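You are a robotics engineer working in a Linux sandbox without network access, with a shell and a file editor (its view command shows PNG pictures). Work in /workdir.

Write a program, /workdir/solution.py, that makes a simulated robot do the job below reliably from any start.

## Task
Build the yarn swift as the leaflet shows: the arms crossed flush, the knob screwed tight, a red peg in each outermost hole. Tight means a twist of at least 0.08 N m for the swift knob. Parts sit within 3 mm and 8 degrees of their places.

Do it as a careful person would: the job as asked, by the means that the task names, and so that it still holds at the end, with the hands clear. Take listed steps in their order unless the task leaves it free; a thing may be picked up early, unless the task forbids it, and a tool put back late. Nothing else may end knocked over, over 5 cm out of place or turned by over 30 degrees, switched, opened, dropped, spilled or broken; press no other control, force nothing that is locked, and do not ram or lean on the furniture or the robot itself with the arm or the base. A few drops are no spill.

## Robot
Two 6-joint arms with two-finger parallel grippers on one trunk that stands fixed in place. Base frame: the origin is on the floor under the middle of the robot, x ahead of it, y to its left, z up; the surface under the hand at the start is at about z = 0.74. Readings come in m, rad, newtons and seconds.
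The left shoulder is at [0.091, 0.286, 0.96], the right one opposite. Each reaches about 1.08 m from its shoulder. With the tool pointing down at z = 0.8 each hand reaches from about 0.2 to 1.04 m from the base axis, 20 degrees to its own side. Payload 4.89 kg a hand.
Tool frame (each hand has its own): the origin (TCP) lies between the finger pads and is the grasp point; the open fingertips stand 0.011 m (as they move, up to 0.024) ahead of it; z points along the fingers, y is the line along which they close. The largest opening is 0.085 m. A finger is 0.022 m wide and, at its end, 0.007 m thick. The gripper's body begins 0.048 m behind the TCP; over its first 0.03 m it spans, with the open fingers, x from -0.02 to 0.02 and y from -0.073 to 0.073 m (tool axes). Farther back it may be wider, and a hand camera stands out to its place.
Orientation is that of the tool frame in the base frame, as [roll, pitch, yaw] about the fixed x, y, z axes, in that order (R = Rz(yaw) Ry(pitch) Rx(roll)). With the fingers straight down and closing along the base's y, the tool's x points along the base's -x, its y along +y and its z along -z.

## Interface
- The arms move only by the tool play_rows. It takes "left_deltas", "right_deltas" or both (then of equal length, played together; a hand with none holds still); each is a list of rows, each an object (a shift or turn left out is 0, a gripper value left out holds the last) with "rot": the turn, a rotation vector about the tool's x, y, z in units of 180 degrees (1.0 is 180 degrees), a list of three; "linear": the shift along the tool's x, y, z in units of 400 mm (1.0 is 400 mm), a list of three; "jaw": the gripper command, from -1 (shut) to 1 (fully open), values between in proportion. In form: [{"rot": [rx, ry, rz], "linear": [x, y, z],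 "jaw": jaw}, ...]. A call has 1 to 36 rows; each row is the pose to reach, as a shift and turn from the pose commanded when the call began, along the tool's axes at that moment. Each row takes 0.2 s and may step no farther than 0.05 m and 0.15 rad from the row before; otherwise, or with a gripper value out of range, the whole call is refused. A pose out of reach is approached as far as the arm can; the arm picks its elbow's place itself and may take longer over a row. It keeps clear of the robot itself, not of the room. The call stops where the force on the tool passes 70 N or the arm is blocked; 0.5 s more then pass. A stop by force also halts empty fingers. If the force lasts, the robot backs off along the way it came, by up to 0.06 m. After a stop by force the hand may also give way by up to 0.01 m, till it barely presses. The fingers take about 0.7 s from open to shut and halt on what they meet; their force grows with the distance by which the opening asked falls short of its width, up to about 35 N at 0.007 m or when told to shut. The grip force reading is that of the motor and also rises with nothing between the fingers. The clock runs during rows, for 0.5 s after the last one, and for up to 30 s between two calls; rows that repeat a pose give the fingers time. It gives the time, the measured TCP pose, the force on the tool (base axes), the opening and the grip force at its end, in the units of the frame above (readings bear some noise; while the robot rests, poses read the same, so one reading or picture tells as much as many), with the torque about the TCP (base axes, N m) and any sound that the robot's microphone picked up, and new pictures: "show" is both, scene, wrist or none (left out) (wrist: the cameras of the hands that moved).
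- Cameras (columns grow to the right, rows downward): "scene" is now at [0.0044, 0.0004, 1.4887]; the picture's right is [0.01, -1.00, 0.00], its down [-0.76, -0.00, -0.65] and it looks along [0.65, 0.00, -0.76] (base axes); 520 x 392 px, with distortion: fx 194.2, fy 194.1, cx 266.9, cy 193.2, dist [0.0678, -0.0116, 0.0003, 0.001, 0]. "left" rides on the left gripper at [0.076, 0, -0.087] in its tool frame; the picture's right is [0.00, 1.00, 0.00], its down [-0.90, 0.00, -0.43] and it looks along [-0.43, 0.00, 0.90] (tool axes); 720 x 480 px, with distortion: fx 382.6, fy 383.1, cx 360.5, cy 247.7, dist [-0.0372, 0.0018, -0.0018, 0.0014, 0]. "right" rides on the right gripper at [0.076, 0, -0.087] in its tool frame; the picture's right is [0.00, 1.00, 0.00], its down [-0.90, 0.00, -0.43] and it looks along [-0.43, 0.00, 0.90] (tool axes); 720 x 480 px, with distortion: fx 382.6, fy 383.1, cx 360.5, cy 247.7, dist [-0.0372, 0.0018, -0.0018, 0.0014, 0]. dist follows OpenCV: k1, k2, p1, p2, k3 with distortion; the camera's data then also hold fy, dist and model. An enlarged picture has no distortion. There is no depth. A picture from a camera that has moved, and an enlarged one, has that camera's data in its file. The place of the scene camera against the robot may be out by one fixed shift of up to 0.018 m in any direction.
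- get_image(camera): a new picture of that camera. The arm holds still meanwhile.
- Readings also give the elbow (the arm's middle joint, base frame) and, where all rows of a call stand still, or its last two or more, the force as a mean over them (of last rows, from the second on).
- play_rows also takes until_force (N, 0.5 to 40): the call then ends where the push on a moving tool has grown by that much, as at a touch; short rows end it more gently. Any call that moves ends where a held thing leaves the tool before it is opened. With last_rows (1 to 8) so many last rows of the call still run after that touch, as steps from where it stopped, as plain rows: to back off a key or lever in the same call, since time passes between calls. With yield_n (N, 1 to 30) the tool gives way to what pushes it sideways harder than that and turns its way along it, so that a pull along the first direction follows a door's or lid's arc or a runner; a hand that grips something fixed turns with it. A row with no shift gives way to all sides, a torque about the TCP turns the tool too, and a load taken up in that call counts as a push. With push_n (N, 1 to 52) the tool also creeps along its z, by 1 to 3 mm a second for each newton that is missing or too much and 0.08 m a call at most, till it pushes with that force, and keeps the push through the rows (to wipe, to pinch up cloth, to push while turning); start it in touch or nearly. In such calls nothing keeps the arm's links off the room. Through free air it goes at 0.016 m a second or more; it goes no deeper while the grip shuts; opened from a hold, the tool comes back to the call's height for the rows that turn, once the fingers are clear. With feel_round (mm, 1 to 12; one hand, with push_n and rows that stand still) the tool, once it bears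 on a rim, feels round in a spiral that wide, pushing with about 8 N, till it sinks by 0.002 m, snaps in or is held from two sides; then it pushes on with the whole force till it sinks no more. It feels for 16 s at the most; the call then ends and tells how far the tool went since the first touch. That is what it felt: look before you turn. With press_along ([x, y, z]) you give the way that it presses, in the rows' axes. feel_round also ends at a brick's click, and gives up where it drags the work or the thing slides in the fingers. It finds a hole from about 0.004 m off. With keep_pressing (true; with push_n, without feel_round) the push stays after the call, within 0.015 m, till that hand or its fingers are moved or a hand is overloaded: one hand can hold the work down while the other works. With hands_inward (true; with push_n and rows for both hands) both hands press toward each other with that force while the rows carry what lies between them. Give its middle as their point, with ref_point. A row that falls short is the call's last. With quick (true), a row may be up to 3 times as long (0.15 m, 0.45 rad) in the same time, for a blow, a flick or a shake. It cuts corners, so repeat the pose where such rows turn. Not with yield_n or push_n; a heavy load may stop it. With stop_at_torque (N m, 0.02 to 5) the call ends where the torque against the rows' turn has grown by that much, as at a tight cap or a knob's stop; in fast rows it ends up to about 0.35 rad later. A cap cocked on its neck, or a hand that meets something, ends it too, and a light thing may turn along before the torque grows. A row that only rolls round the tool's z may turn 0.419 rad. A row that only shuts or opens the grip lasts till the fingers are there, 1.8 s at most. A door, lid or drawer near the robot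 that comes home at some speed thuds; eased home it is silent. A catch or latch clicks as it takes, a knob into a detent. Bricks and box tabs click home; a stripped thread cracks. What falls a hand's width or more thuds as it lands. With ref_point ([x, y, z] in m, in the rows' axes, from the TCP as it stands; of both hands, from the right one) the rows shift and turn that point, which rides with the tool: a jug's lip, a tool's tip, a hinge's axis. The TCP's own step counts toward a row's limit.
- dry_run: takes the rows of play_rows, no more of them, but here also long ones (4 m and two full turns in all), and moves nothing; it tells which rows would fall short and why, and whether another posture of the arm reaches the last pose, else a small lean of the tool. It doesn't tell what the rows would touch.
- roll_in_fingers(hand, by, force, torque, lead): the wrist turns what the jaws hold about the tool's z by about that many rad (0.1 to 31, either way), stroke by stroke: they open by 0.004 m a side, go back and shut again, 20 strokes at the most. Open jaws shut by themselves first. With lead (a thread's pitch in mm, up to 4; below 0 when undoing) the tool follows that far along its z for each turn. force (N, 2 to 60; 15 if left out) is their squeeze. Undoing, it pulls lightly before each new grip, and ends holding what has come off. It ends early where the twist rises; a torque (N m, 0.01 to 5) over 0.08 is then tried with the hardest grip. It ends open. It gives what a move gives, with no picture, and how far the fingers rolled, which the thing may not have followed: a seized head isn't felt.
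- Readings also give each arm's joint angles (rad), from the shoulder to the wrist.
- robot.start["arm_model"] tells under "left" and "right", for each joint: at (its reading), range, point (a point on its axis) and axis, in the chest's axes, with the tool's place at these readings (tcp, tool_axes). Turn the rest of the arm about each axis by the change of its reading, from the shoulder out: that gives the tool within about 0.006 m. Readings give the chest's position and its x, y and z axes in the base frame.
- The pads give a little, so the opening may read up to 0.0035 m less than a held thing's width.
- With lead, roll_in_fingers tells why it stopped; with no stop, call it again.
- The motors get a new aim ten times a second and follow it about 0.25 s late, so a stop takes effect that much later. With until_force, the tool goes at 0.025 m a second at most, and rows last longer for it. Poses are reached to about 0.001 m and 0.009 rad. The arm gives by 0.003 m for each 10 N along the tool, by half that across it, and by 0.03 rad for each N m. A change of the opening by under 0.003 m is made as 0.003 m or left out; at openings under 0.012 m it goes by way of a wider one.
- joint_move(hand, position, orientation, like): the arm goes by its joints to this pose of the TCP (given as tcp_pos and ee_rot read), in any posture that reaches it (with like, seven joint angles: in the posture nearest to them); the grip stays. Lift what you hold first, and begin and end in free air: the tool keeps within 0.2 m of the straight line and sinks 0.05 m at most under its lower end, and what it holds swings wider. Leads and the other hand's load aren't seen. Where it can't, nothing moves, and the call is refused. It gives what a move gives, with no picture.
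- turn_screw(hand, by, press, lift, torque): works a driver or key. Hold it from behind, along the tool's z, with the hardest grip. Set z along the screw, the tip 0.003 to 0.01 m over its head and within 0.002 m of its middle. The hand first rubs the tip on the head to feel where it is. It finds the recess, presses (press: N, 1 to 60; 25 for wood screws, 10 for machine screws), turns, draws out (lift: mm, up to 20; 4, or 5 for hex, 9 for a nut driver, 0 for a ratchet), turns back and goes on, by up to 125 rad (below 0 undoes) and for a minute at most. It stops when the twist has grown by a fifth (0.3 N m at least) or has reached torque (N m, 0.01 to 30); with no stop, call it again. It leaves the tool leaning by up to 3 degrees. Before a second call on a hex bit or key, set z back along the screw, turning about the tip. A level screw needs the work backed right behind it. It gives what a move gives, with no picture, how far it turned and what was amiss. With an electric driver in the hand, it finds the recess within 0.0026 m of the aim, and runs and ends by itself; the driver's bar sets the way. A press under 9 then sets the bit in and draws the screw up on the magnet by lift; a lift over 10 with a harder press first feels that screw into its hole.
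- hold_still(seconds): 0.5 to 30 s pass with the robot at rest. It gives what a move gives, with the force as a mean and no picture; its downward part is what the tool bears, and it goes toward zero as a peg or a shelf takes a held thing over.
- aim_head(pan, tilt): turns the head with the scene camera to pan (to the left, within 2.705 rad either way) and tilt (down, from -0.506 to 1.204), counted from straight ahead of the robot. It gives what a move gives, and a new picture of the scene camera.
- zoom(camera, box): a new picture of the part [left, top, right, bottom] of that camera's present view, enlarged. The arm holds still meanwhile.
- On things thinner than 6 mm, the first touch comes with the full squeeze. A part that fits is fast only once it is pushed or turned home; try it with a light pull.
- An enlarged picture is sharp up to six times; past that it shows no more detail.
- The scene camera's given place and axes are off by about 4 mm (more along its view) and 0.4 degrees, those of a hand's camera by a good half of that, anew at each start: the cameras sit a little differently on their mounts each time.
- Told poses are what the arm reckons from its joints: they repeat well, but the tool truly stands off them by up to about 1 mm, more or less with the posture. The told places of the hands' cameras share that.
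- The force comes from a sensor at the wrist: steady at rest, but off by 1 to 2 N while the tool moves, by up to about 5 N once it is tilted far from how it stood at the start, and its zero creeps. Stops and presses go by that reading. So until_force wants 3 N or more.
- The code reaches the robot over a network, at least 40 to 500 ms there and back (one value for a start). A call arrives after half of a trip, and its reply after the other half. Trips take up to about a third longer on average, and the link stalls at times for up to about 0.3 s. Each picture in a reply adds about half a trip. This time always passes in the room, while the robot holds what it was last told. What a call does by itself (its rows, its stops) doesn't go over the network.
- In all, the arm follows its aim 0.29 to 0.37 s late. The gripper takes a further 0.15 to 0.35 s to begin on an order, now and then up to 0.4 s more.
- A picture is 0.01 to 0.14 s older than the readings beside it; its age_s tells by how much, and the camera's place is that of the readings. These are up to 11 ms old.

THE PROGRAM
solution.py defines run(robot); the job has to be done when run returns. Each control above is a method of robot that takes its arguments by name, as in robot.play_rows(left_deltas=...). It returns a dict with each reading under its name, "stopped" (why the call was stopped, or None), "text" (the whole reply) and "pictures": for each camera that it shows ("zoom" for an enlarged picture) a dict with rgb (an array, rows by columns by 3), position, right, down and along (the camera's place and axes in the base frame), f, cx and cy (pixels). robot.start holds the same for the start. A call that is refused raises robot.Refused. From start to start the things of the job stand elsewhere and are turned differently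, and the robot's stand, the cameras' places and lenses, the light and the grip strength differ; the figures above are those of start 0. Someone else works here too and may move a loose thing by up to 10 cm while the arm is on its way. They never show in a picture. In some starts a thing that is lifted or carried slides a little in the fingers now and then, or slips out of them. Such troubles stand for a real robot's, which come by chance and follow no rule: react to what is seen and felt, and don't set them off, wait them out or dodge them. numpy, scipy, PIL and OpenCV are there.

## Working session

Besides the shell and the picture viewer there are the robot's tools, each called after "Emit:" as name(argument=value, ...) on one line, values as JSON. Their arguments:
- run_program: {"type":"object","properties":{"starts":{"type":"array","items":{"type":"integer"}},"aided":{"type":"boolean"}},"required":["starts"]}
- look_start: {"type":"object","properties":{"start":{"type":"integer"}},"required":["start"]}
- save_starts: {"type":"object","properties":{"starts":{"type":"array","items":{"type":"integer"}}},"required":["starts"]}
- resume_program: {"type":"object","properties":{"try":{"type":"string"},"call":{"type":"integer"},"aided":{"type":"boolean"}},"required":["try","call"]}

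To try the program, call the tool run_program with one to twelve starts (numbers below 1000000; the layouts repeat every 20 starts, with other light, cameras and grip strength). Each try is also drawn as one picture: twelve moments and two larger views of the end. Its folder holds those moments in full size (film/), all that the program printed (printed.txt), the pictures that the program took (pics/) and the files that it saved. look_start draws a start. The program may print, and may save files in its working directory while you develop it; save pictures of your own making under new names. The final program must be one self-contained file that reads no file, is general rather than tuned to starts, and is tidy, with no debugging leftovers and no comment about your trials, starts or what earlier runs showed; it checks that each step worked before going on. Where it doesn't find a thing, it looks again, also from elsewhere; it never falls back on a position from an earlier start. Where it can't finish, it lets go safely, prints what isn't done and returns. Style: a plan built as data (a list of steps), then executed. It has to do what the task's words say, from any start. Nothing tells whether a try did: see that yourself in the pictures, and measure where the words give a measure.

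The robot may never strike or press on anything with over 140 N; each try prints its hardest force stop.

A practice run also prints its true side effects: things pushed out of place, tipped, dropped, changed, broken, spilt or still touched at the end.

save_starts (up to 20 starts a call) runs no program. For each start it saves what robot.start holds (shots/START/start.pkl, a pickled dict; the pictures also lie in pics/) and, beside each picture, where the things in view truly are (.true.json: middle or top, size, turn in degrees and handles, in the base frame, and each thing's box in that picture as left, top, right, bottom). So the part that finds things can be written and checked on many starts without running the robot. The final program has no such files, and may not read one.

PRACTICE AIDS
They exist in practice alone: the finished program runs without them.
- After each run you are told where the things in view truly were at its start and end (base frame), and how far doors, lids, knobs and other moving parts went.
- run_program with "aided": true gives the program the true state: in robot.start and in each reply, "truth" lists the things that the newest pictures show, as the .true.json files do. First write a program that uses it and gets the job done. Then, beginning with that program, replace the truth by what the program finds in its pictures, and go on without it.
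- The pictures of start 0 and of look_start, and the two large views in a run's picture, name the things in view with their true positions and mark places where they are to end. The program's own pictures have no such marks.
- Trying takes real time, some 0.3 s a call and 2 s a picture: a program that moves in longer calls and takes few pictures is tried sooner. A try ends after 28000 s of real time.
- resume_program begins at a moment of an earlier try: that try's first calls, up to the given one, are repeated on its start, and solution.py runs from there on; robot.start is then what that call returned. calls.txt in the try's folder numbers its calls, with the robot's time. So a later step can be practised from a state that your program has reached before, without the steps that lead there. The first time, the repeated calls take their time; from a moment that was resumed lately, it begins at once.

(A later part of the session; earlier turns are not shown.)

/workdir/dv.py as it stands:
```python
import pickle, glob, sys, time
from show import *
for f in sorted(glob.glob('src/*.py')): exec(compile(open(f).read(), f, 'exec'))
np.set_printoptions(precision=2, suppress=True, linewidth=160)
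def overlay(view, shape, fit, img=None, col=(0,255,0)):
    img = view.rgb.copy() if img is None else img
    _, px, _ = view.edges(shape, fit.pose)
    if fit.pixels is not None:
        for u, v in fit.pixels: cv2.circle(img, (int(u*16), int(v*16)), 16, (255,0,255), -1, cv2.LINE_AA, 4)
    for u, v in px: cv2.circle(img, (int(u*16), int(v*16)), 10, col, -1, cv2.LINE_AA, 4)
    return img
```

```bash
cd /workdir && sed -n '/^79 /,/^84 /p;/^101 /,$p' runs/016_start29/trace.txt | cut -c1-200; echo; sed -n '/^105 /,/^110 /p;/^158 /,/^171 /p' runs/016_start25/trace.txt | cut -c1-200; python lg.py 016_start25; python lg.py 016_start25 -c 110,132,154,177,186,187
```

```text
79 151.6 play l [0.4055, -0.0419, 0.7671] [3.141, -0.001, 1.513] F[-0.1, 0.2, 0.3] T[-0.02, 0.09, -0.01] w0.028 g27.7 [] 
80 153.2 play l [0.4056, -0.0417, 0.7966] [3.141, -0.001, 1.513] F[-0.1, -0.2, -1.8] T[-0.01, -0.02, -0.02] w0.028 g27.5 [] 
81 155.5 play l [0.4062, -0.042, 0.928] [3.141, -0.001, 1.515] F[0.2, -0.5, -1.3] T[0.02, 0.02, -0.02] w0.028 g28.0 [] 
82 160.2 play l [0.5537, 0.0545, 0.9266] [3.138, -0.002, -3.141] F[0.2, 0.0, -1.2] T[0.01, -0.02, -0.01] w0.028 g28.3 [] 
83 161.6 play l [0.5538, 0.0543, 0.8979] [3.138, -0.002, 3.14] F[-0.2, -0.3, -0.9] T[0.04, -0.07, 0.0] w0.028 g28.1 [] 
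85 163.3 play l [0.5546, 0.0246, 0.8845] [-3.137, -0.004, 3.139] F[-0.1, 0.4, -1.4] T[-0.05, -0.05, -0.01] w0.028 g28.0 [] 
86 164.4 play l [0.5537, 0.0247, 0.8843] [3.138, 0.0, 3.14] F[0.3, -0.1, -1.2] T[0.01, -0.01, 0.0] w0.028 g27.7 [] 
87 165.5 play l [0.5533, 0.0236, 0.8851] [3.138, 0.0, -3.135] F[0.5, 0.0, -1.3] T[0.01, 0.04, -0.01] w0.028 g27.5 [] 
88 168.6 play l [0.5534, 0.0238, 0.8739] [3.138, 0.0, -3.135] F[0.5, 0.1, -1.0] T[-0.01, 0.03, -0.01] w0.028 g28.0 [('until_force', 4.0)] 
89 172.5 play l [0.553, 0.024, 0.8448] [3.138, 0.0, -3.135] F[0.4, -0.2, -1.3] T[0.02, 0.02, 0.01] w0.028 g28.2 [('until_force', 4.0)] 
90 174.7 play l [0.5533, 0.024, 0.841] [3.138, -0.002, -3.135] F[0.6, -0.2, 0.2] T[0.02, 0.07, 0.01] w0.028 g27.9 [('until_force', 4.0)] stopped in row 8 (left hand): the force on the tool changed by 
91 176.4 play l [0.5532, 0.024, 0.841] [3.138, -0.002, -3.135] F[0.3, -0.2, -0.2] T[0.04, 0.03, 0.0] w0.0424 g0.1 [] 
92 178.3 play l [0.553, 0.024, 0.9112] [3.138, -0.002, -3.135] F[0.4, -0.1, -0.7] T[0.01, 0.05, -0.01] w0.0424 g0.0 [] 
93 182.5 play l [0.3601, 0.33, 1.2199] [-3.138, 0.0, 3.14] F[0.4, -0.4, 0.3] T[0.06, 0.04, -0.01] w0.0424 g0.0 [] 
94 185.2 play r [0.476, -0.3541, 0.99] [-3.138, 0.0, 3.141] F[0.1, -0.9, 0.2] T[0.12, 0.02, 0.02] w0.0852 g0.0 [] 
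96 191.0 play r [0.4932, -0.3849, 0.8759] [-3.14, -0.004, 1.504] F[0.3, -0.7, -0.1] T[0.1, 0.06, 0.02] w0.0424 g0.1 [] 
97 192.3 play r [0.4934, -0.3856, 0.8365] [-3.14, -0.002, 1.506] F[0.4, -0.9, 0.6] T[0.13, 0.04, 0.01] w0.0424 g0.1 [] 
99 193.6 play r [0.4934, -0.3859, 0.8267] [-3.14, -0.004, 1.496] F[0.3, -0.8, 0.6] T[0.12, 0.05, 0.02] w0.0424 g0.1 [] 
100 194.7 play r [0.4945, -0.3851, 0.8257] [3.136, 0.005, 1.503] F[0.3, -0.1, -0.1] T[0.02, 0.03, 0.02] w0.0424 g0.1 [] 
101 195.8 play r [0.4946, -0.3859, 0.8264] [-3.138, 0.005, 1.503] F[0.4, -0.5, -0.2] T[0.07, 0.07, 0.01] w0.0424 g0.2 [] 
101 195.8 play r [0.4946, -0.3859, 0.8264] [-3.138, 0.005, 1.503] F[0.4, -0.5, -0.2] T[0.07, 0.07, 0.01] w0.0424 g0.2 [] 
102 199.9 play r [0.4938, -0.3861, 0.7661] [-3.136, 0.005, 1.503] F[0.0, -0.6, 0.0] T[0.08, 0.0, 0.02] w0.0424 g0.1 [('until_force', 5.0)] 
102 199.9 play r [0.4938, -0.3861, 0.7661] [-3.136, 0.005, 1.503] F[0.0, -0.6, 0.0] T[0.08, 0.0, 0.02] w0.0424 g0.1 [('until_force', 5.0)] 
103 201.6 play r [0.4937, -0.3861, 0.7661] [-3.136, 0.005, 1.503] F[-0.2, -0.6, 0.1] T[0.09, -0.01, 0.04] w0.028 g27.9 [] 
103 201.6 play r [0.4937, -0.3861, 0.7661] [-3.136, 0.005, 1.503] F[-0.2, -0.6, 0.1] T[0.09, -0.01, 0.04] w0.028 g27.9 [] 
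104 203.2 play r [0.4938, -0.3861, 0.7962] [-3.136, 0.005, 1.503] F[0.2, -0.5, -1.2] T[0.05, 0.03, 0.01] w0.028 g28.2 [] 
104 203.2 play r [0.4938, -0.3861, 0.7962] [-3.136, 0.005, 1.503] F[0.2, -0.5, -1.2] T[0.05, 0.03, 0.01] w0.028 g28.2 [] 
105 205.0 play r [0.4933, -0.3858, 0.9196] [-3.14, 0.005, 1.503] F[0.2, -0.6, -0.4] T[0.09, 0.05, -0.01] w0.0 g19.9 [] stopped in row 7 (right hand): the held thing left the tool; the comma
105 205.0 play r [0.4933, -0.3858, 0.9196] [-3.14, 0.005, 1.503] F[0.2, -0.6, -0.4] T[0.09, 0.05, -0.01] w0.0 g19.9 [] stopped in row 7 (right hand): the held thing left the tool; the comma
106 206.2 play r [0.4931, -0.3858, 0.9268] [-3.138, 0.005, 1.503] F[0.2, -0.6, -0.3] T[0.08, 0.02, -0.01] w0.0 g20.1 [] 
106 206.2 play r [0.4931, -0.3858, 0.9268] [-3.138, 0.005, 1.503] F[0.2, -0.6, -0.3] T[0.08, 0.02, -0.01] w0.0 g20.1 [] 

105 227.9 play r [0.4034, -0.2227, 0.7661] [3.14, 0.002, -1.592] F[-0.3, 0.1, 0.4] T[-0.02, 0.0, 0.03] w0.0281 g44.9 [] 
106 229.6 play r [0.4031, -0.2227, 0.7965] [3.14, 0.002, -1.592] F[0.2, 0.3, -1.1] T[-0.01, 0.02, -0.01] w0.0281 g45.0 [] 
107 232.2 play r [0.4028, -0.2227, 0.9269] [3.14, 0.002, -1.592] F[-0.5, -0.1, -0.7] T[0.05, -0.07, 0.01] w0.0281 g45.0 [] 
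108 236.2 play r [0.5017, 0.0249, 0.9263] [-3.14, 0.001, -2.227] F[-0.4, 0.4, -0.7] T[-0.02, -0.08, 0.0] w0.0281 g44.9 [] 
109 237.8 play r [0.5021, 0.025, 0.8964] [3.14, 0.005, -2.234] F[0.3, 0.6, -0.8] T[-0.05, 0.02, 0.02] w0.0281 g45.3 [] 
111 240.1 play r [0.5265, 0.0067, 0.8837] [-3.14, 0.0, -2.234] F[-0.4, 0.5, -0.9] T[-0.05, -0.06, 0.01] w0.0281 g44.7 [] 
112 241.5 play r [0.5263, 0.0068, 0.8845] [3.136, -0.003, -2.234] F[0.0, 0.2, -1.1] T[-0.01, -0.02, 0.01] w0.0281 g45.1 [] 
113 242.8 play r [0.5258, 0.0067, 0.8839] [-3.14, 0.002, -2.225] F[-0.2, 0.3, -1.1] T[-0.02, -0.05, 0.0] w0.0281 g44.7 [] 
114 246.1 play r [0.526, 0.007, 0.8733] [-3.14, 0.002, -2.225] F[-0.1, 0.0, -0.7] T[0.03, -0.03, 0.01] w0.0281 g44.3 [('until_force', 4.0)] 
115 250.3 play r [0.526, 0.0071, 0.8447] [-3.14, 0.002, -2.225] F[-0.2, 0.7, -1.0] T[-0.07, -0.06, 0.02] w0.0281 g45.0 [('until_force', 4.0)] 
116 252.7 play r [0.5261, 0.0072, 0.84] [-3.14, 0.0, -2.225] F[0.1, 0.6, 0.8] T[-0.07, 0.03, 0.01] w0.0281 g45.6 [('until_force', 4.0)] stopped in row 8 (right hand): the force on the tool changed by 
117 254.6 play r [0.5261, 0.0071, 0.84] [-3.14, 0.0, -2.225] F[0.1, 0.4, 0.1] T[-0.06, 0.0, 0.01] w0.0425 g0.0 [] 
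118 256.8 play r [0.5262, 0.0072, 0.91] [-3.14, 0.0, -2.225] F[-0.1, 0.1, -0.2] T[-0.02, -0.02, 0.01] w0.0425 g0.1 [] 
119 260.6 play r [0.6027, -0.3551, 0.99] [-3.14, 0.002, -3.138] F[-0.1, 0.5, -0.3] T[-0.08, -0.01, 0.0] w0.0851 g0.0 [] 
121 263.4 play r [0.6259, -0.3586, 0.8755] [3.141, -0.003, 3.138] F[-0.9, 0.1, 0.3] T[0.0, -0.11, 0.02] w0.04 g0.0 [] 
122 265.0 play r [0.6261, -0.3573, 0.8365] [3.141, -0.003, 3.138] F[-0.1, -0.2, 0.6] T[0.04, -0.01, 0.01] w0.04 g0.1 [] 
124 266.9 play r [0.6257, -0.3586, 0.8259] [-3.14, 0.005, -3.137] F[-0.5, -0.2, 0.2] T[0.02, -0.07, 0.02] w0.04 g0.1 [] 
125 268.3 play r [0.6258, -0.3574, 0.8258] [-3.141, -0.004, 3.138] F[-0.2, -0.2, -0.2] T[0.04, -0.02, 0.01] w0.04 g0.0 [] 
126 269.6 play r [0.6256, -0.3585, 0.826] [-3.14, 0.005, -3.136] F[-0.3, 0.0, 0.1] T[0.01, -0.03, 0.01] w0.04 g0.1 [] 
127 274.0 play r [0.6248, -0.3584, 0.7663] [-3.14, 0.005, -3.136] F[0.2, 0.5, 0.1] T[-0.08, 0.02, 0.01] w0.04 g0.0 [('until_force', 5.0)] 
128 276.1 play r [0.6248, -0.3584, 0.7663] [-3.14, 0.005, -3.136] F[-0.2, 0.2, 0.6] T[-0.05, -0.01, 0.02] w0.0259 g44.4 [] 
129 277.9 play r [0.6249, -0.3583, 0.7957] [-3.14, 0.005, -3.136] F[0.0, 0.2, -0.4] T[-0.03, 0.01, 0.0] w0.0259 g44.8 [] 
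130 280.3 play r [0.625, -0.3584, 0.8962] [-3.14, 0.005, -3.136] F[-0.1, 0.0, -0.7] T[0.0, -0.01, -0.02] w0.0259 g44.6 [] 
131 285.0 play r [0.5061, -0.021, 0.9164] [3.138, 0.004, -2.792] F[-0.3, 0.1, -0.6] T[0.01, -0.05, 0.01] w0.0255 g44.3 [] 
133 287.3 play r [0.5039, -0.0201, 0.8853] [3.142, 0.01, -2.783] F[-0.4, 0.1, -0.8] T[-0.03, -0.06, 0.01] w0.0255 g44.4 [] 
134 288.7 play r [0.5049, -0.0209, 0.8839] [-3.133, 0.007, -2.793] F[-0.4, 0.5, -0.6] T[-0.08, -0.05, 0.03] w0.0255 g44.9 [] 
135 290.0 play r [0.5038, -0.0201, 0.8842] [-3.141, 0.01, -2.784] F[-0.4, 0.4, -1.2] T[-0.06, -0.06, 0.0] w0.0255 g45.2 [] 
136 293.4 play r [0.5037, -0.0202, 0.8738] [-3.141, 0.01, -2.784] F[0.4, 0.3, -0.4] T[-0.04, 0.05, 0.02] w0.0255 g44.6 [('until_force', 4.0)] 
137 296.0 play r [0.5041, -0.0202, 0.8606] [-3.141, 0.01, -2.784] F[-0.3, 0.7, -0.4] T[-0.09, -0.05, 0.01] w0.0255 g44.6 [('until_force', 4.0)] 
138 298.2 play r [0.5039, -0.0201, 0.8575] [-3.141, 0.01, -2.784] F[-0.6, 0.7, 0.7] T[-0.13, -0.06, 0.02] w0.0255 g44.6 [('until_force', 4.0)] stopped in row 7 (right hand): the force on the tool chan
139 300.2 play r [0.5039, -0.0201, 0.8575] [-3.141, 0.01, -2.784] F[-0.5, 0.9, -0.1] T[-0.13, -0.08, 0.01] w0.0403 g0.1 [] 
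140 302.4 play r [0.5041, -0.0202, 0.9274] [3.138, 0.005, -2.784] F[-0.3, 0.5, -0.8] T[-0.07, -0.05, 0.0] w0.0403 g0.0 [] 
141 305.6 play r [0.4502, -0.3042, 0.9894] [3.14, 0.005, -3.142] F[-0.5, 0.5, 0.0] T[-0.08, -0.07, 0.01] w0.0847 g0.1 [] 
143 308.3 play r [0.4693, -0.3039, 0.8757] [3.14, -0.002, 3.142] F[-0.8, 0.3, 0.5] T[-0.05, -0.12, 0.01] w0.0481 g0.0 [] 
144 309.6 play r [0.47, -0.3038, 0.8477] [3.14, -0.003, 3.142] F[-0.2, 0.3, -0.5] T[-0.04, -0.02, 0.02] w0.0481 g0.1 [] 
146 311.6 play r [0.4684, -0.306, 0.8362] [-3.135, 0.004, 3.141] F[-0.5, -0.2, -0.2] T[0.03, -0.08, 0.02] w0.0481 g0.1 [] 
147 312.9 play r [0.4684, -0.306, 0.8362] [3.138, 0.002, -3.141] F[0.0, 0.0, -0.2] T[0.0, 0.01, 0.01] w0.0481 g0.2 [] 
148 314.3 play r [0.4686, -0.3052, 0.8356] [3.138, 0.002, -3.141] F[-0.3, -0.5, 0.2] T[0.07, -0.04, 0.01] w0.0481 g0.0 [] 
149 318.5 play r [0.4679, -0.3053, 0.7762] [3.138, 0.002, -3.141] F[0.1, 0.3, 0.2] T[-0.06, 0.0, 0.01] w0.0481 g0.1 [('until_force', 5.0)] 
150 320.6 play r [0.4682, -0.3055, 0.7764] [-3.138, -0.003, -3.142] F[-0.6, -0.1, 0.1] T[0.0, -0.07, 0.01] w0.0337 g44.5 [] 
151 322.4 play r [0.468, -0.3053, 0.8062] [-3.138, -0.003, -3.142] F[-0.6, 0.2, -0.2] T[-0.03, -0.09, 0.0] w0.0337 g44.0 [] 
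152 324.8 play r [0.4679, -0.3064, 0.9075] [-3.138, -0.003, -3.142] F[-0.4, 0.3, -0.3] T[-0.03, -0.05, -0.01] w0.0337 g44.2 [] 
153 329.0 play r [0.5046, -0.0197, 0.9271] [3.14, -0.003, -2.794] F[-0.4, -0.1, -0.4] T[0.01, -0.06, 0.0] w0.0337 g44.4 [] 
155 331.2 play r [0.5056, -0.0207, 0.8941] [-3.135, -0.007, -2.794] F[-0.1, -0.2, -0.2] T[0.02, -0.02, 0.01] w0.0337 g44.8 [] 
156 332.6 play r [0.5054, -0.0197, 0.8942] [-3.135, -0.007, -2.794] F[-0.2, 0.5, -0.4] T[-0.07, -0.04, 0.01] w0.0337 g43.9 [] 
157 334.0 play r [0.5055, -0.0198, 0.8942] [3.136, -0.012, -2.786] F[-0.6, 0.0, -0.3] T[0.0, -0.08, 0.01] w0.0337 g44.3 [] 
158 336.6 play r [0.5048, -0.0202, 0.887] [3.14, -0.011, -2.786] F[-1.6, 0.6, -0.2] T[-0.07, -0.13, 0.02] w0.0337 g44.5 [('until_force', 4.0)] stopped in row 9 (right hand): the force on the tool chan
158 336.6 play r [0.5048, -0.0202, 0.887] [3.14, -0.011, -2.786] F[-1.6, 0.6, -0.2] T[-0.07, -0.13, 0.02] w0.0337 g44.5 [('until_force', 4.0)] stopped in row 9 (right hand): the force on the tool chan
159 391.4 roll r [0.5042, -0.0207, 0.8854] [3.124, -0.014, -2.215] F[-0.5, 0.0, 0.0] T[0.01, -0.07, 0.0] w0.0488 g0.0 [('by', 12), ('force', 20), ('torque', 0.05), ('lead', 1.25)] 
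159 391.4 roll r [0.5042, -0.0207, 0.8854] [3.124, -0.014, -2.215] F[-0.5, 0.0, 0.0] T[0.01, -0.07, 0.0] w0.0488 g0.0 [('by', 12), ('force', 20), ('torque', 0.05), ('lead', 1.25)] 
160 392.8 play r [0.5051, -0.0206, 0.8855] [3.138, -0.005, -2.215] F[-0.8, 0.0, 0.2] T[0.01, -0.12, 0.0] w0.0488 g0.1 [] 
160 392.8 play r [0.5051, -0.0206, 0.8855] [3.138, -0.005, -2.215] F[-0.8, 0.0, 0.2] T[0.01, -0.12, 0.0] w0.0488 g0.1 [] 
161 438.4 roll r [0.5036, -0.0208, 0.8845] [3.138, -0.009, 1.492] F[-0.5, 0.4, -0.5] T[-0.05, -0.07, 0.01] w0.0492 g0.0 [('by', 12), ('force', 20), ('torque', 0.05), ('lead', 1.25)] 
161 438.4 roll r [0.5036, -0.0208, 0.8845] [3.138, -0.009, 1.492] F[-0.5, 0.4, -0.5] T[-0.05, -0.07, 0.01] w0.0492 g0.0 [('by', 12), ('force', 20), ('torque', 0.05), ('lead', 1.25)] 
162 439.8 play r [0.5048, -0.0196, 0.8846] [3.136, 0.0, 1.492] F[-0.4, 0.2, 0.1] T[-0.04, -0.06, 0.01] w0.0492 g0.0 [] 
162 439.8 play r [0.5048, -0.0196, 0.8846] [3.136, 0.0, 1.492] F[-0.4, 0.2, 0.1] T[-0.04, -0.06, 0.01] w0.0492 g0.0 [] 
163 493.5 roll r [0.5047, -0.0213, 0.883] [-3.131, 0.014, 2.065] F[-0.5, 0.2, -0.3] T[-0.03, -0.07, 0.02] w0.0492 g0.2 [('by', 12), ('force', 20), ('torque', 0.05), ('lead', 1.25)] 
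163 493.5 roll r [0.5047, -0.0213, 0.883] [-3.131, 0.014, 2.065] F[-0.5, 0.2, -0.3] T[-0.03, -0.07, 0.02] w0.0492 g0.2 [('by', 12), ('force', 20), ('torque', 0.05), ('lead', 1.25)] 
164 494.9 play r [0.5046, -0.0203, 0.883] [-3.141, -0.002, 2.065] F[-0.2, -0.1, 0.1] T[0.01, -0.04, 0.0] w0.0492 g0.1 [] 
164 494.9 play r [0.5046, -0.0203, 0.883] [-3.141, -0.002, 2.065] F[-0.2, -0.1, 0.1] T[0.01, -0.04, 0.0] w0.0492 g0.1 [] 
165 519.8 roll r [0.5043, -0.0214, 0.8839] [3.131, -0.002, -2.463] F[-0.9, 0.5, -0.4] T[-0.07, -0.12, 0.01] w0.0492 g0.1 [('by', 12), ('force', 20), ('torque', 0.05), ('lead', 1.25)] the twist at the 
165 519.8 roll r [0.5043, -0.0214, 0.8839] [3.131, -0.002, -2.463] F[-0.9, 0.5, -0.4] T[-0.07, -0.12, 0.01] w0.0492 g0.1 [('by', 12), ('force', 20), ('torque', 0.05), ('lead', 1.25)] the twist at the 
166 521.1 play r [0.5054, -0.0203, 0.8837] [-3.14, 0.0, -2.463] F[-0.5, 0.1, -0.7] T[-0.02, -0.08, 0.01] w0.0492 g0.1 [] 
166 521.1 play r [0.5054, -0.0203, 0.8837] [-3.14, 0.0, -2.463] F[-0.5, 0.1, -0.7] T[-0.02, -0.08, 0.01] w0.0492 g0.1 [] 
167 523.3 play r [0.5052, -0.0202, 0.8808] [-3.14, 0.0, -2.04] F[-0.2, 0.1, 0.2] T[-0.02, -0.02, 0.02] w0.0492 g0.0 [] 
167 523.3 play r [0.5052, -0.0202, 0.8808] [-3.14, 0.0, -2.04] F[-0.2, 0.1, 0.2] T[-0.02, -0.02, 0.02] w0.0492 g0.0 [] 
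168 525.5 play r [0.5048, -0.02, 0.881] [3.142, 0.0, -2.042] F[-0.5, 0.2, -0.1] T[0.0, 0.0, -0.01] w0.0333 g45.2 [] 
168 525.5 play r [0.5048, -0.02, 0.881] [3.142, 0.0, -2.042] F[-0.5, 0.2, -0.1] T[0.0, 0.0, -0.01] w0.0333 g45.2 [] 
169 531.5 play r [0.5054, -0.02, 0.8808] [-3.14, 0.005, -2.353] F[-0.3, 0.2, 0.9] T[0.03, -0.15, -0.13] w0.0333 g44.5 [('push_n', 15), ('stop_at_torque', 0.16)] stopped in row 19 (right hand): the tor
169 531.5 play r [0.5054, -0.02, 0.8808] [-3.14, 0.005, -2.353] F[-0.3, 0.2, 0.9] T[0.03, -0.15, -0.13] w0.0333 g44.5 [('push_n', 15), ('stop_at_torque', 0.16)] stopped in row 19 (right hand): the tor
170 533.7 play r [0.5054, -0.02, 0.8808] [-3.139, 0.005, -2.342] F[-0.4, 0.0, -0.1] T[0.0, -0.05, 0.01] w0.05 g0.0 [] 
170 533.7 play r [0.5054, -0.02, 0.8808] [-3.139, 0.005, -2.342] F[-0.4, 0.0, -0.1] T[0.0, -0.05, 0.01] w0.05 g0.0 [] 
171 535.9 play r [0.5055, -0.0198, 0.9507] [-3.139, 0.005, -2.342] F[-0.9, -0.2, -0.5] T[0.02, -0.12, 0.01] w0.05 g0.0 [] 
171 535.9 play r [0.5055, -0.0198, 0.9507] [-3.139, 0.005, -2.342] F[-0.9, -0.2, -0.5] T[0.02, -0.12, 0.01] w0.05 g0.0 [] 
172 540.3 play r [0.3605, -0.3807, 1.22] [3.136, -0.001, 3.138] F[-0.6, 1.0, 0.1] T[-0.14, -0.07, 0.0] w0.05 g0.0 [] 
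173 543.7 play l [0.5484, 0.2645, 0.9897] [-3.138, -0.003, -2.62] F[0.4, 1.0, 0.1] T[-0.15, 0.07, 0.0] w0.0851 g0.0 [] 
175 548.8 play l [0.5947, 0.2136, 0.8903] [3.136, -0.007, 2.373] F[0.2, 0.9, 0.3] T[-0.14, 0.04, -0.03] w0.0296 g0.0 [] 
177 550.7 play l [0.5934, 0.2126, 0.8801] [-3.14, 0.0, 2.373] F[0.4, 0.2, 0.6] T[-0.03, 0.06, -0.01] w0.0296 g0.1 [] 
178 552.1 play l [0.5944, 0.2125, 0.8804] [-3.14, 0.0, 2.365] F[0.4, 0.6, 0.2] T[-0.09, 0.07, 0.0] w0.0296 g0.0 [] 
179 553.5 play l [0.5928, 0.2126, 0.8805] [3.14, 0.003, 2.37] F[0.4, 0.5, -0.4] T[-0.07, 0.07, -0.02] w0.0296 g0.2 [] 
180 557.8 play l [0.5937, 0.2122, 0.8205] [3.14, 0.003, 2.37] F[0.8, 0.4, 0.2] T[-0.05, 0.1, 0.0] w0.0296 g0.1 [('until_force', 5.0)] 
181 559.8 play l [0.5937, 0.2122, 0.8206] [3.14, 0.003, 2.37] F[0.6, 0.5, 0.7] T[-0.05, 0.09, 0.0] w0.0155 g44.7 [] 
182 561.5 play l [0.5935, 0.2124, 0.8504] [3.14, 0.003, 2.37] F[0.3, 0.6, -0.6] T[-0.09, 0.07, -0.02] w0.0155 g44.7 [] 
183 563.7 play l [0.5936, 0.2122, 0.9416] [3.14, 0.003, 2.37] F[0.9, 0.5, -0.9] T[-0.08, 0.15, -0.04] w0.0155 g44.8 [] 
184 567.5 play l [0.3702, 0.0831, 0.9424] [-3.14, 0.001, 2.588] F[1.2, 0.8, -0.5] T[-0.1, 0.17, 0.0] w0.0155 g44.5 [] 
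185 569.1 play l [0.3702, 0.0832, 0.9165] [3.14, 0.008, 2.588] F[0.8, 0.5, 0.3] T[-0.05, 0.13, 0.0] w0.0155 g44.9 [] 
188 571.5 play l [0.3715, 0.084, 0.904] [3.14, 0.008, 2.588] F[0.8, 0.6, 0.3] T[-0.07, 0.11, -0.01] w0.0155 g44.6 [] 
189 572.8 play l [0.3717, 0.084, 0.904] [-3.14, 0.0, 2.588] F[0.9, 0.5, 0.0] T[-0.06, 0.13, -0.02] w0.0155 g45.2 [] 
190 574.1 play l [0.3718, 0.0851, 0.905] [3.14, 0.009, 2.588] F[0.6, 0.3, -0.2] T[-0.04, 0.1, 0.0] w0.0155 g44.9 [] 
191 577.7 play l [0.3717, 0.0855, 0.8933] [3.14, 0.007, 2.588] F[0.6, 1.0, 0.4] T[-0.07, 0.18, 0.01] w0.0155 g45.4 [('until_force', 3.0)] 
192 580.8 play l [0.3712, 0.0856, 0.8842] [3.14, 0.009, 2.588] F[0.8, 0.4, 0.8] T[-0.06, 0.13, 0.0] w0.0155 g45.1 [('until_force', 3.0)] 
193 582.8 play l [0.3712, 0.0856, 0.8842] [3.14, 0.009, 2.588] F[0.8, 0.3, 0.6] T[-0.04, 0.12, 0.0] w0.03 g0.0 [] 
194 585.0 play l [0.3717, 0.0857, 0.9539] [3.14, 0.009, 2.588] F[0.9, 0.4, -0.8] T[-0.06, 0.14, -0.01] w0.03 g0.1 [] 
195 587.2 play l [0.3719, 0.0853, 0.9932] [-3.14, 0.005, 2.588] F[0.9, 0.4, -0.3] T[-0.05, 0.15, -0.01] w0.0847 g0.0 [] 
196 591.0 play l [0.5511, 0.2744, 0.9935] [-3.141, -0.002, -2.615] F[0.7, 0.0, -0.4] T[-0.02, 0.12, -0.02] w0.0847 g0.1 [] 
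197 592.3 play l [0.5518, 0.2744, 0.9903] [-3.141, -0.002, -2.616] F[0.7, 0.1, 0.2] T[-0.02, 0.11, -0.02] w0.0847 g0.0 [] 
199 597.4 play l [0.5806, 0.2608, 0.89] [3.138, 0.004, 2.373] F[0.6, 0.4, 0.4] T[-0.06, 0.11, -0.01] w0.03 g0.1 [] 
201 599.3 play l [0.578, 0.2593, 0.8804] [3.138, 0.004, 2.365] F[1.1, 0.7, 0.3] T[-0.09, 0.16, -0.03] w0.03 g0.0 [] 
202 600.7 play l [0.5785, 0.2604, 0.8805] [-3.138, -0.003, 2.374] F[0.9, 0.2, 0.0] T[-0.04, 0.15, -0.01] w0.03 g0.0 [] 
203 602.0 play l [0.5783, 0.2593, 0.8804] [-3.138, -0.003, 2.365] F[0.8, 0.6, 0.0] T[-0.08, 0.14, -0.02] w0.03 g0.0 [] 
204 606.4 play l [0.5786, 0.2594, 0.8196] [-3.14, -0.003, 2.365] F[0.4, 0.6, 0.4] T[-0.07, 0.07, -0.02] w0.03 g0.0 [('until_force', 5.0)] 
205 608.5 play l [0.5786, 0.2594, 0.8196] [-3.138, -0.003, 2.365] F[0.5, 0.5, 0.4] T[-0.06, 0.08, -0.02] w0.0155 g44.6 [] 
206 610.2 play l [0.5783, 0.2595, 0.8499] [-3.138, -0.003, 2.365] F[1.0, 0.3, -0.5] T[-0.04, 0.17, -0.01] w0.0155 g44.5 [] 
207 612.4 play l [0.5778, 0.2594, 0.94] [-3.138, -0.003, 2.365] F[1.1, 0.6, -0.5] T[-0.08, 0.17, -0.03] w0.0155 g45.0 [] 
208 617.6 play l [0.6405, -0.125, 0.94] [-3.141, 0.005, 2.573] F[0.4, 0.9, -0.1] T[-0.13, 0.07, -0.01] w0.0155 g45.1 [] 
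209 619.1 play l [0.6403, -0.1251, 0.9161] [-3.138, -0.01, 2.573] F[0.5, 0.3, 0.3] T[-0.03, 0.07, -0.02] w0.0155 g45.0 [] 
212 621.4 play l [0.6384, -0.127, 0.9046] [3.14, -0.002, 2.573] F[0.8, 0.7, 0.3] T[-0.08, 0.12, -0.01] w0.0155 g45.0 [] 
213 622.8 play l [0.6384, -0.1269, 0.9047] [-3.136, 0.002, 2.573] F[0.7, 0.3, 0.2] T[-0.04, 0.11, -0.01] w0.0155 g45.0 [] 
214 624.2 play l [0.6375, -0.1262, 0.9053] [-3.136, 0.002, 2.573] F[0.7, 0.5, -0.2] T[-0.07, 0.11, -0.03] w0.0155 g44.7 [] 
215 627.7 play l [0.6378, -0.1263, 0.894] [-3.136, 0.002, 2.573] F[0.7, 0.5, 0.5] T[-0.1, 0.05, -0.02] w0.0155 g44.9 [('until_force', 3.0)] 
216 630.9 play l [0.6378, -0.1264, 0.8855] [-3.136, 0.002, 2.573] F[0.7, 0.4, 0.3] T[-0.06, 0.09, -0.01] w0.0155 g45.0 [('until_force', 3.0)] 
217 633.1 play l [0.6378, -0.1264, 0.8856] [-3.136, 0.002, 2.581] F[0.7, 0.5, 0.3] T[-0.07, 0.11, 0.0] w0.03 g0.0 [] 
218 635.3 play l [0.6379, -0.1263, 0.9551] [-3.136, 0.002, 2.581] F[0.9, 0.4, -0.7] T[-0.07, 0.13, -0.02] w0.03 g0.1 [] 
219 637.6 play l [0.6377, -0.1262, 0.9928] [-3.134, 0.003, 2.582] F[0.5, 0.4, -0.6] T[-0.05, 0.1, -0.03] w0.0851 g0.1 [] 
220 641.5 play l [0.5569, 0.2744, 0.9951] [3.14, 0.005, -2.628] F[0.8, 0.0, 0.0] T[0.01, 0.12, -0.01] w0.0851 g0.1 [] 
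221 643.1 play l [0.5545, 0.273, 0.9902] [3.136, -0.002, -2.613] F[1.1, 0.8, 0.1] T[-0.11, 0.15, -0.01] w0.0851 g0.0 [] 
223 648.2 play l [0.5636, 0.3069, 0.8901] [-3.136, 0.002, 2.37] F[0.8, 0.4, 0.1] T[-0.05, 0.14, -0.01] w0.03 g0.0 [] 
225 650.1 play l [0.5623, 0.307, 0.8804] [3.14, 0.0, 2.37] F[0.9, 0.6, 0.5] T[-0.08, 0.13, -0.01] w0.03 g0.0 [] 
226 651.5 play l [0.5624, 0.307, 0.8804] [3.14, 0.0, 2.37] F[0.8, 0.4, 0.5] T[-0.04, 0.12, -0.01] w0.03 g0.1 [] 
227 652.9 play l [0.5625, 0.3071, 0.8813] [3.14, 0.0, 2.37] F[1.0, 0.4, 0.2] T[-0.04, 0.14, -0.01] w0.03 g0.0 [] 
228 657.2 play l [0.5623, 0.307, 0.8202] [3.14, 0.0, 2.37] F[0.9, 0.4, 0.4] T[-0.04, 0.14, -0.01] w0.03 g0.0 [('until_force', 5.0)] 
229 659.4 play l [0.5624, 0.3069, 0.8202] [3.14, 0.0, 2.37] F[1.0, 0.6, 0.6] T[-0.07, 0.14, -0.01] w0.0155 g45.2 [] 
230 661.1 play l [0.5625, 0.3066, 0.8504] [3.14, 0.0, 2.372] F[1.0, 0.6, -0.8] T[-0.1, 0.15, -0.04] w0.0155 g45.1 [] 
231 663.3 play l [0.5622, 0.3069, 0.9413] [3.14, 0.0, 2.372] F[0.7, 0.3, -0.7] T[-0.02, 0.11, -0.03] w0.0155 g44.4 [] 
232 666.7 play l [0.6106, 0.1123, 0.9407] [-3.14, -0.002, 2.393] F[0.8, 0.8, -0.6] T[-0.1, 0.12, -0.01] w0.0155 g44.8 [] 
233 668.2 play l [0.6111, 0.1133, 0.9163] [3.138, 0.006, 2.398] F[1.2, 0.6, 0.2] T[-0.08, 0.17, -0.01] w0.0155 g45.0 [] 
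236 670.6 play l [0.611, 0.112, 0.904] [-3.14, -0.002, 2.396] F[0.9, 0.7, 0.0] T[-0.07, 0.15, -0.01] w0.0155 g44.8 [] 
237 671.9 play l [0.6111, 0.1132, 0.9033] [-3.14, -0.002, 2.396] F[1.1, 0.5, 0.2] T[-0.06, 0.15, -0.02] w0.0155 g44.9 [] 
238 673.3 play l [0.6112, 0.1122, 0.903] [-3.14, -0.002, 2.396] F[0.9, 0.7, -0.1] T[-0.1, 0.14, -0.01] w0.0155 g44.7 [] 
239 676.7 play l [0.6103, 0.1123, 0.8929] [-3.14, -0.002, 2.396] F[0.6, 0.6, 0.1] T[-0.07, 0.09, -0.01] w0.0155 g44.9 [('until_force', 3.0)] 
240 679.8 play l [0.6105, 0.1121, 0.8838] [-3.14, -0.002, 2.396] F[1.0, 0.4, 0.1] T[-0.02, 0.12, -0.01] w0.0155 g44.2 [('until_force', 3.0)] 
241 681.8 play l [0.6105, 0.1121, 0.8838] [-3.14, -0.002, 2.396] F[0.9, 0.3, 0.1] T[-0.02, 0.13, -0.01] w0.03 g0.1 [] 
242 683.9 play l [0.6102, 0.1121, 0.9537] [-3.14, -0.002, 2.396] F[0.7, 0.5, -0.6] T[-0.05, 0.12, -0.05] w0.03 g0.0 [] 
243 686.2 play l [0.61, 0.1123, 0.9936] [-3.142, 0.002, 2.396] F[1.0, 0.5, -0.7] T[-0.06, 0.14, -0.03] w0.0847 g0.0 [] 
244 690.4 play l [0.5541, 0.2744, 0.9926] [-3.14, -0.002, -2.618] F[1.0, 0.1, -0.2] T[0.0, 0.16, -0.01] w0.0847 g0.1 [] 
245 691.7 play l [0.5552, 0.2734, 0.99] [-3.142, -0.002, -2.618] F[0.8, 0.6, -0.1] T[-0.08, 0.13, -0.02] w0.0847 g0.1 [] 
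247 696.9 play l [0.5462, 0.3545, 0.89] [-3.141, 0.004, 2.379] F[0.8, 0.4, 0.0] T[-0.03, 0.13, -0.02] w0.0292 g0.1 [] 
249 698.8 play l [0.5465, 0.3545, 0.8812] [3.133, -0.004, 2.369] F[0.5, 0.2, 0.0] T[-0.02, 0.09, 0.0] w0.0292 g0.1 [] 
250 700.1 play l [0.5464, 0.3536, 0.8799] [-3.136, -0.004, 2.369] F[0.7, 0.6, 0.4] T[-0.07, 0.12, -0.01] w0.0292 g0.1 [] 
251 701.5 play l [0.5463, 0.3546, 0.8813] [3.14, 0.003, 2.368] F[0.8, 0.6, -0.1] T[-0.09, 0.14, -0.02] w0.0292 g0.2 [] 
252 705.8 play l [0.5463, 0.3545, 0.8201] [3.14, 0.003, 2.368] F[1.1, 0.5, 0.3] T[-0.07, 0.17, 0.02] w0.0292 g0.1 [('until_force', 5.0)] 
253 708.0 play l [0.5462, 0.3545, 0.8201] [3.14, 0.003, 2.368] F[1.1, 0.5, 0.4] T[-0.06, 0.17, 0.01] w0.0155 g44.6 [] 
254 709.8 play l [0.5463, 0.3543, 0.8504] [3.14, 0.003, 2.368] F[0.7, 0.5, -0.7] T[-0.06, 0.11, -0.04] w0.0155 g44.8 [] 
255 712.0 play l [0.5458, 0.3542, 0.9411] [3.14, 0.003, 2.368] F[1.2, 0.4, -0.8] T[-0.05, 0.18, -0.04] w0.0155 g44.9 [] 
256 718.6 play l [0.3993, -0.1532, 0.9419] [-3.138, 0.007, 2.396] F[0.9, 1.0, -0.1] T[-0.14, 0.15, -0.02] w0.0155 g44.1 [] 
257 720.1 play l [0.3994, -0.1531, 0.9155] [3.138, 0.002, 2.396] F[1.1, 0.5, 0.3] T[-0.07, 0.16, 0.0] w0.0155 g44.4 [] 
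260 722.5 play l [0.3995, -0.1541, 0.9046] [3.138, 0.002, 2.396] F[0.7, 0.2, 0.2] T[-0.01, 0.11, 0.0] w0.0155 g44.9 [] 
261 723.9 play l [0.3984, -0.1542, 0.9045] [3.138, 0.002, 2.396] F[0.8, 0.5, 0.3] T[-0.07, 0.12, -0.01] w0.0155 g44.4 [] 
262 725.2 play l [0.3985, -0.1532, 0.9045] [-3.138, 0.007, 2.396] F[1.0, 0.4, -0.1] T[-0.04, 0.15, -0.01] w0.0155 g44.7 [] 
263 728.8 play l [0.3991, -0.1536, 0.8938] [-3.138, 0.007, 2.396] F[0.7, 0.5, 0.6] T[-0.1, 0.14, 0.0] w0.0155 g45.1 [('until_force', 3.0)] 
264 731.9 play l [0.3992, -0.1537, 0.8842] [-3.138, 0.007, 2.396] F[0.7, -0.2, 0.2] T[0.01, 0.12, -0.01] w0.0155 g45.0 [('until_force', 3.0)] 
265 733.9 play l [0.3992, -0.1537, 0.8843] [-3.138, 0.007, 2.396] F[0.8, 0.0, 0.2] T[0.0, 0.13, 0.0] w0.03 g0.0 [] 
266 736.0 play l [0.3988, -0.1533, 0.9543] [-3.138, 0.007, 2.396] F[0.7, 0.3, -0.9] T[-0.04, 0.12, -0.03] w0.03 g0.2 [] 
267 737.6 play l [0.3988, -0.1535, 0.993] [-3.138, 0.007, 2.396] F[1.0, 0.1, -0.3] T[-0.01, 0.16, -0.04] w0.03 g0.0 [] 
268 742.4 play l [0.3594, 0.3302, 1.2193] [3.14, 0.002, 3.141] F[0.5, -0.2, -0.2] T[0.03, 0.1, -0.02] w0.03 g0.0 [] 
8:SLAT1.00 9:SLAT1.00 11:DISC0.72,DISC0.65,DISC0.86 13:DISC1.00,DISC1.00 14:THREAD0.72,THREAD1.00 16:DISC0.99,DISC0.99 17:THREAD0.67,THREAD1.00 19:DISC1.00,DISC1.00 20:THREAD0.67,THREAD1.00 23:DISC1.00,DISC1.00,DISC1.00 25:DISC0.99,DISC0.99 26:THREAD0.97,THREAD1.00 28:DISC1.00,DISC1.00 29:THREAD0.98,THREAD1.00 31:DISC1.00,DISC1.00 32:THREAD0.97,THREAD1.00 36:DISC1.00 53:WASHER0.97 62:WASHER0.90,THREAD0.60 73:SLAT0.96 76:SLAT0.98 86:SLAT0.75,THREAD0.96 97:SLAT1.00 100:SLAT1.00 110:SLAT0.94,THREAD0.99,SLAT0.95 123:COLLAR0.89 132:COLLAR0.92,THREAD0.95 145:KNOB0.97 154:KNOB0.97,THREAD0.94 176:PEG0.91 186:PEG0.74 187:SLAT1.00 200:PEG0.90 210:PEG0.71 211:SLAT0.99 224:PEG0.88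 234:PEG0.70 235:SLAT1.00 248:PEG0.88 258:PEG0.82 259:SLAT1.00
```

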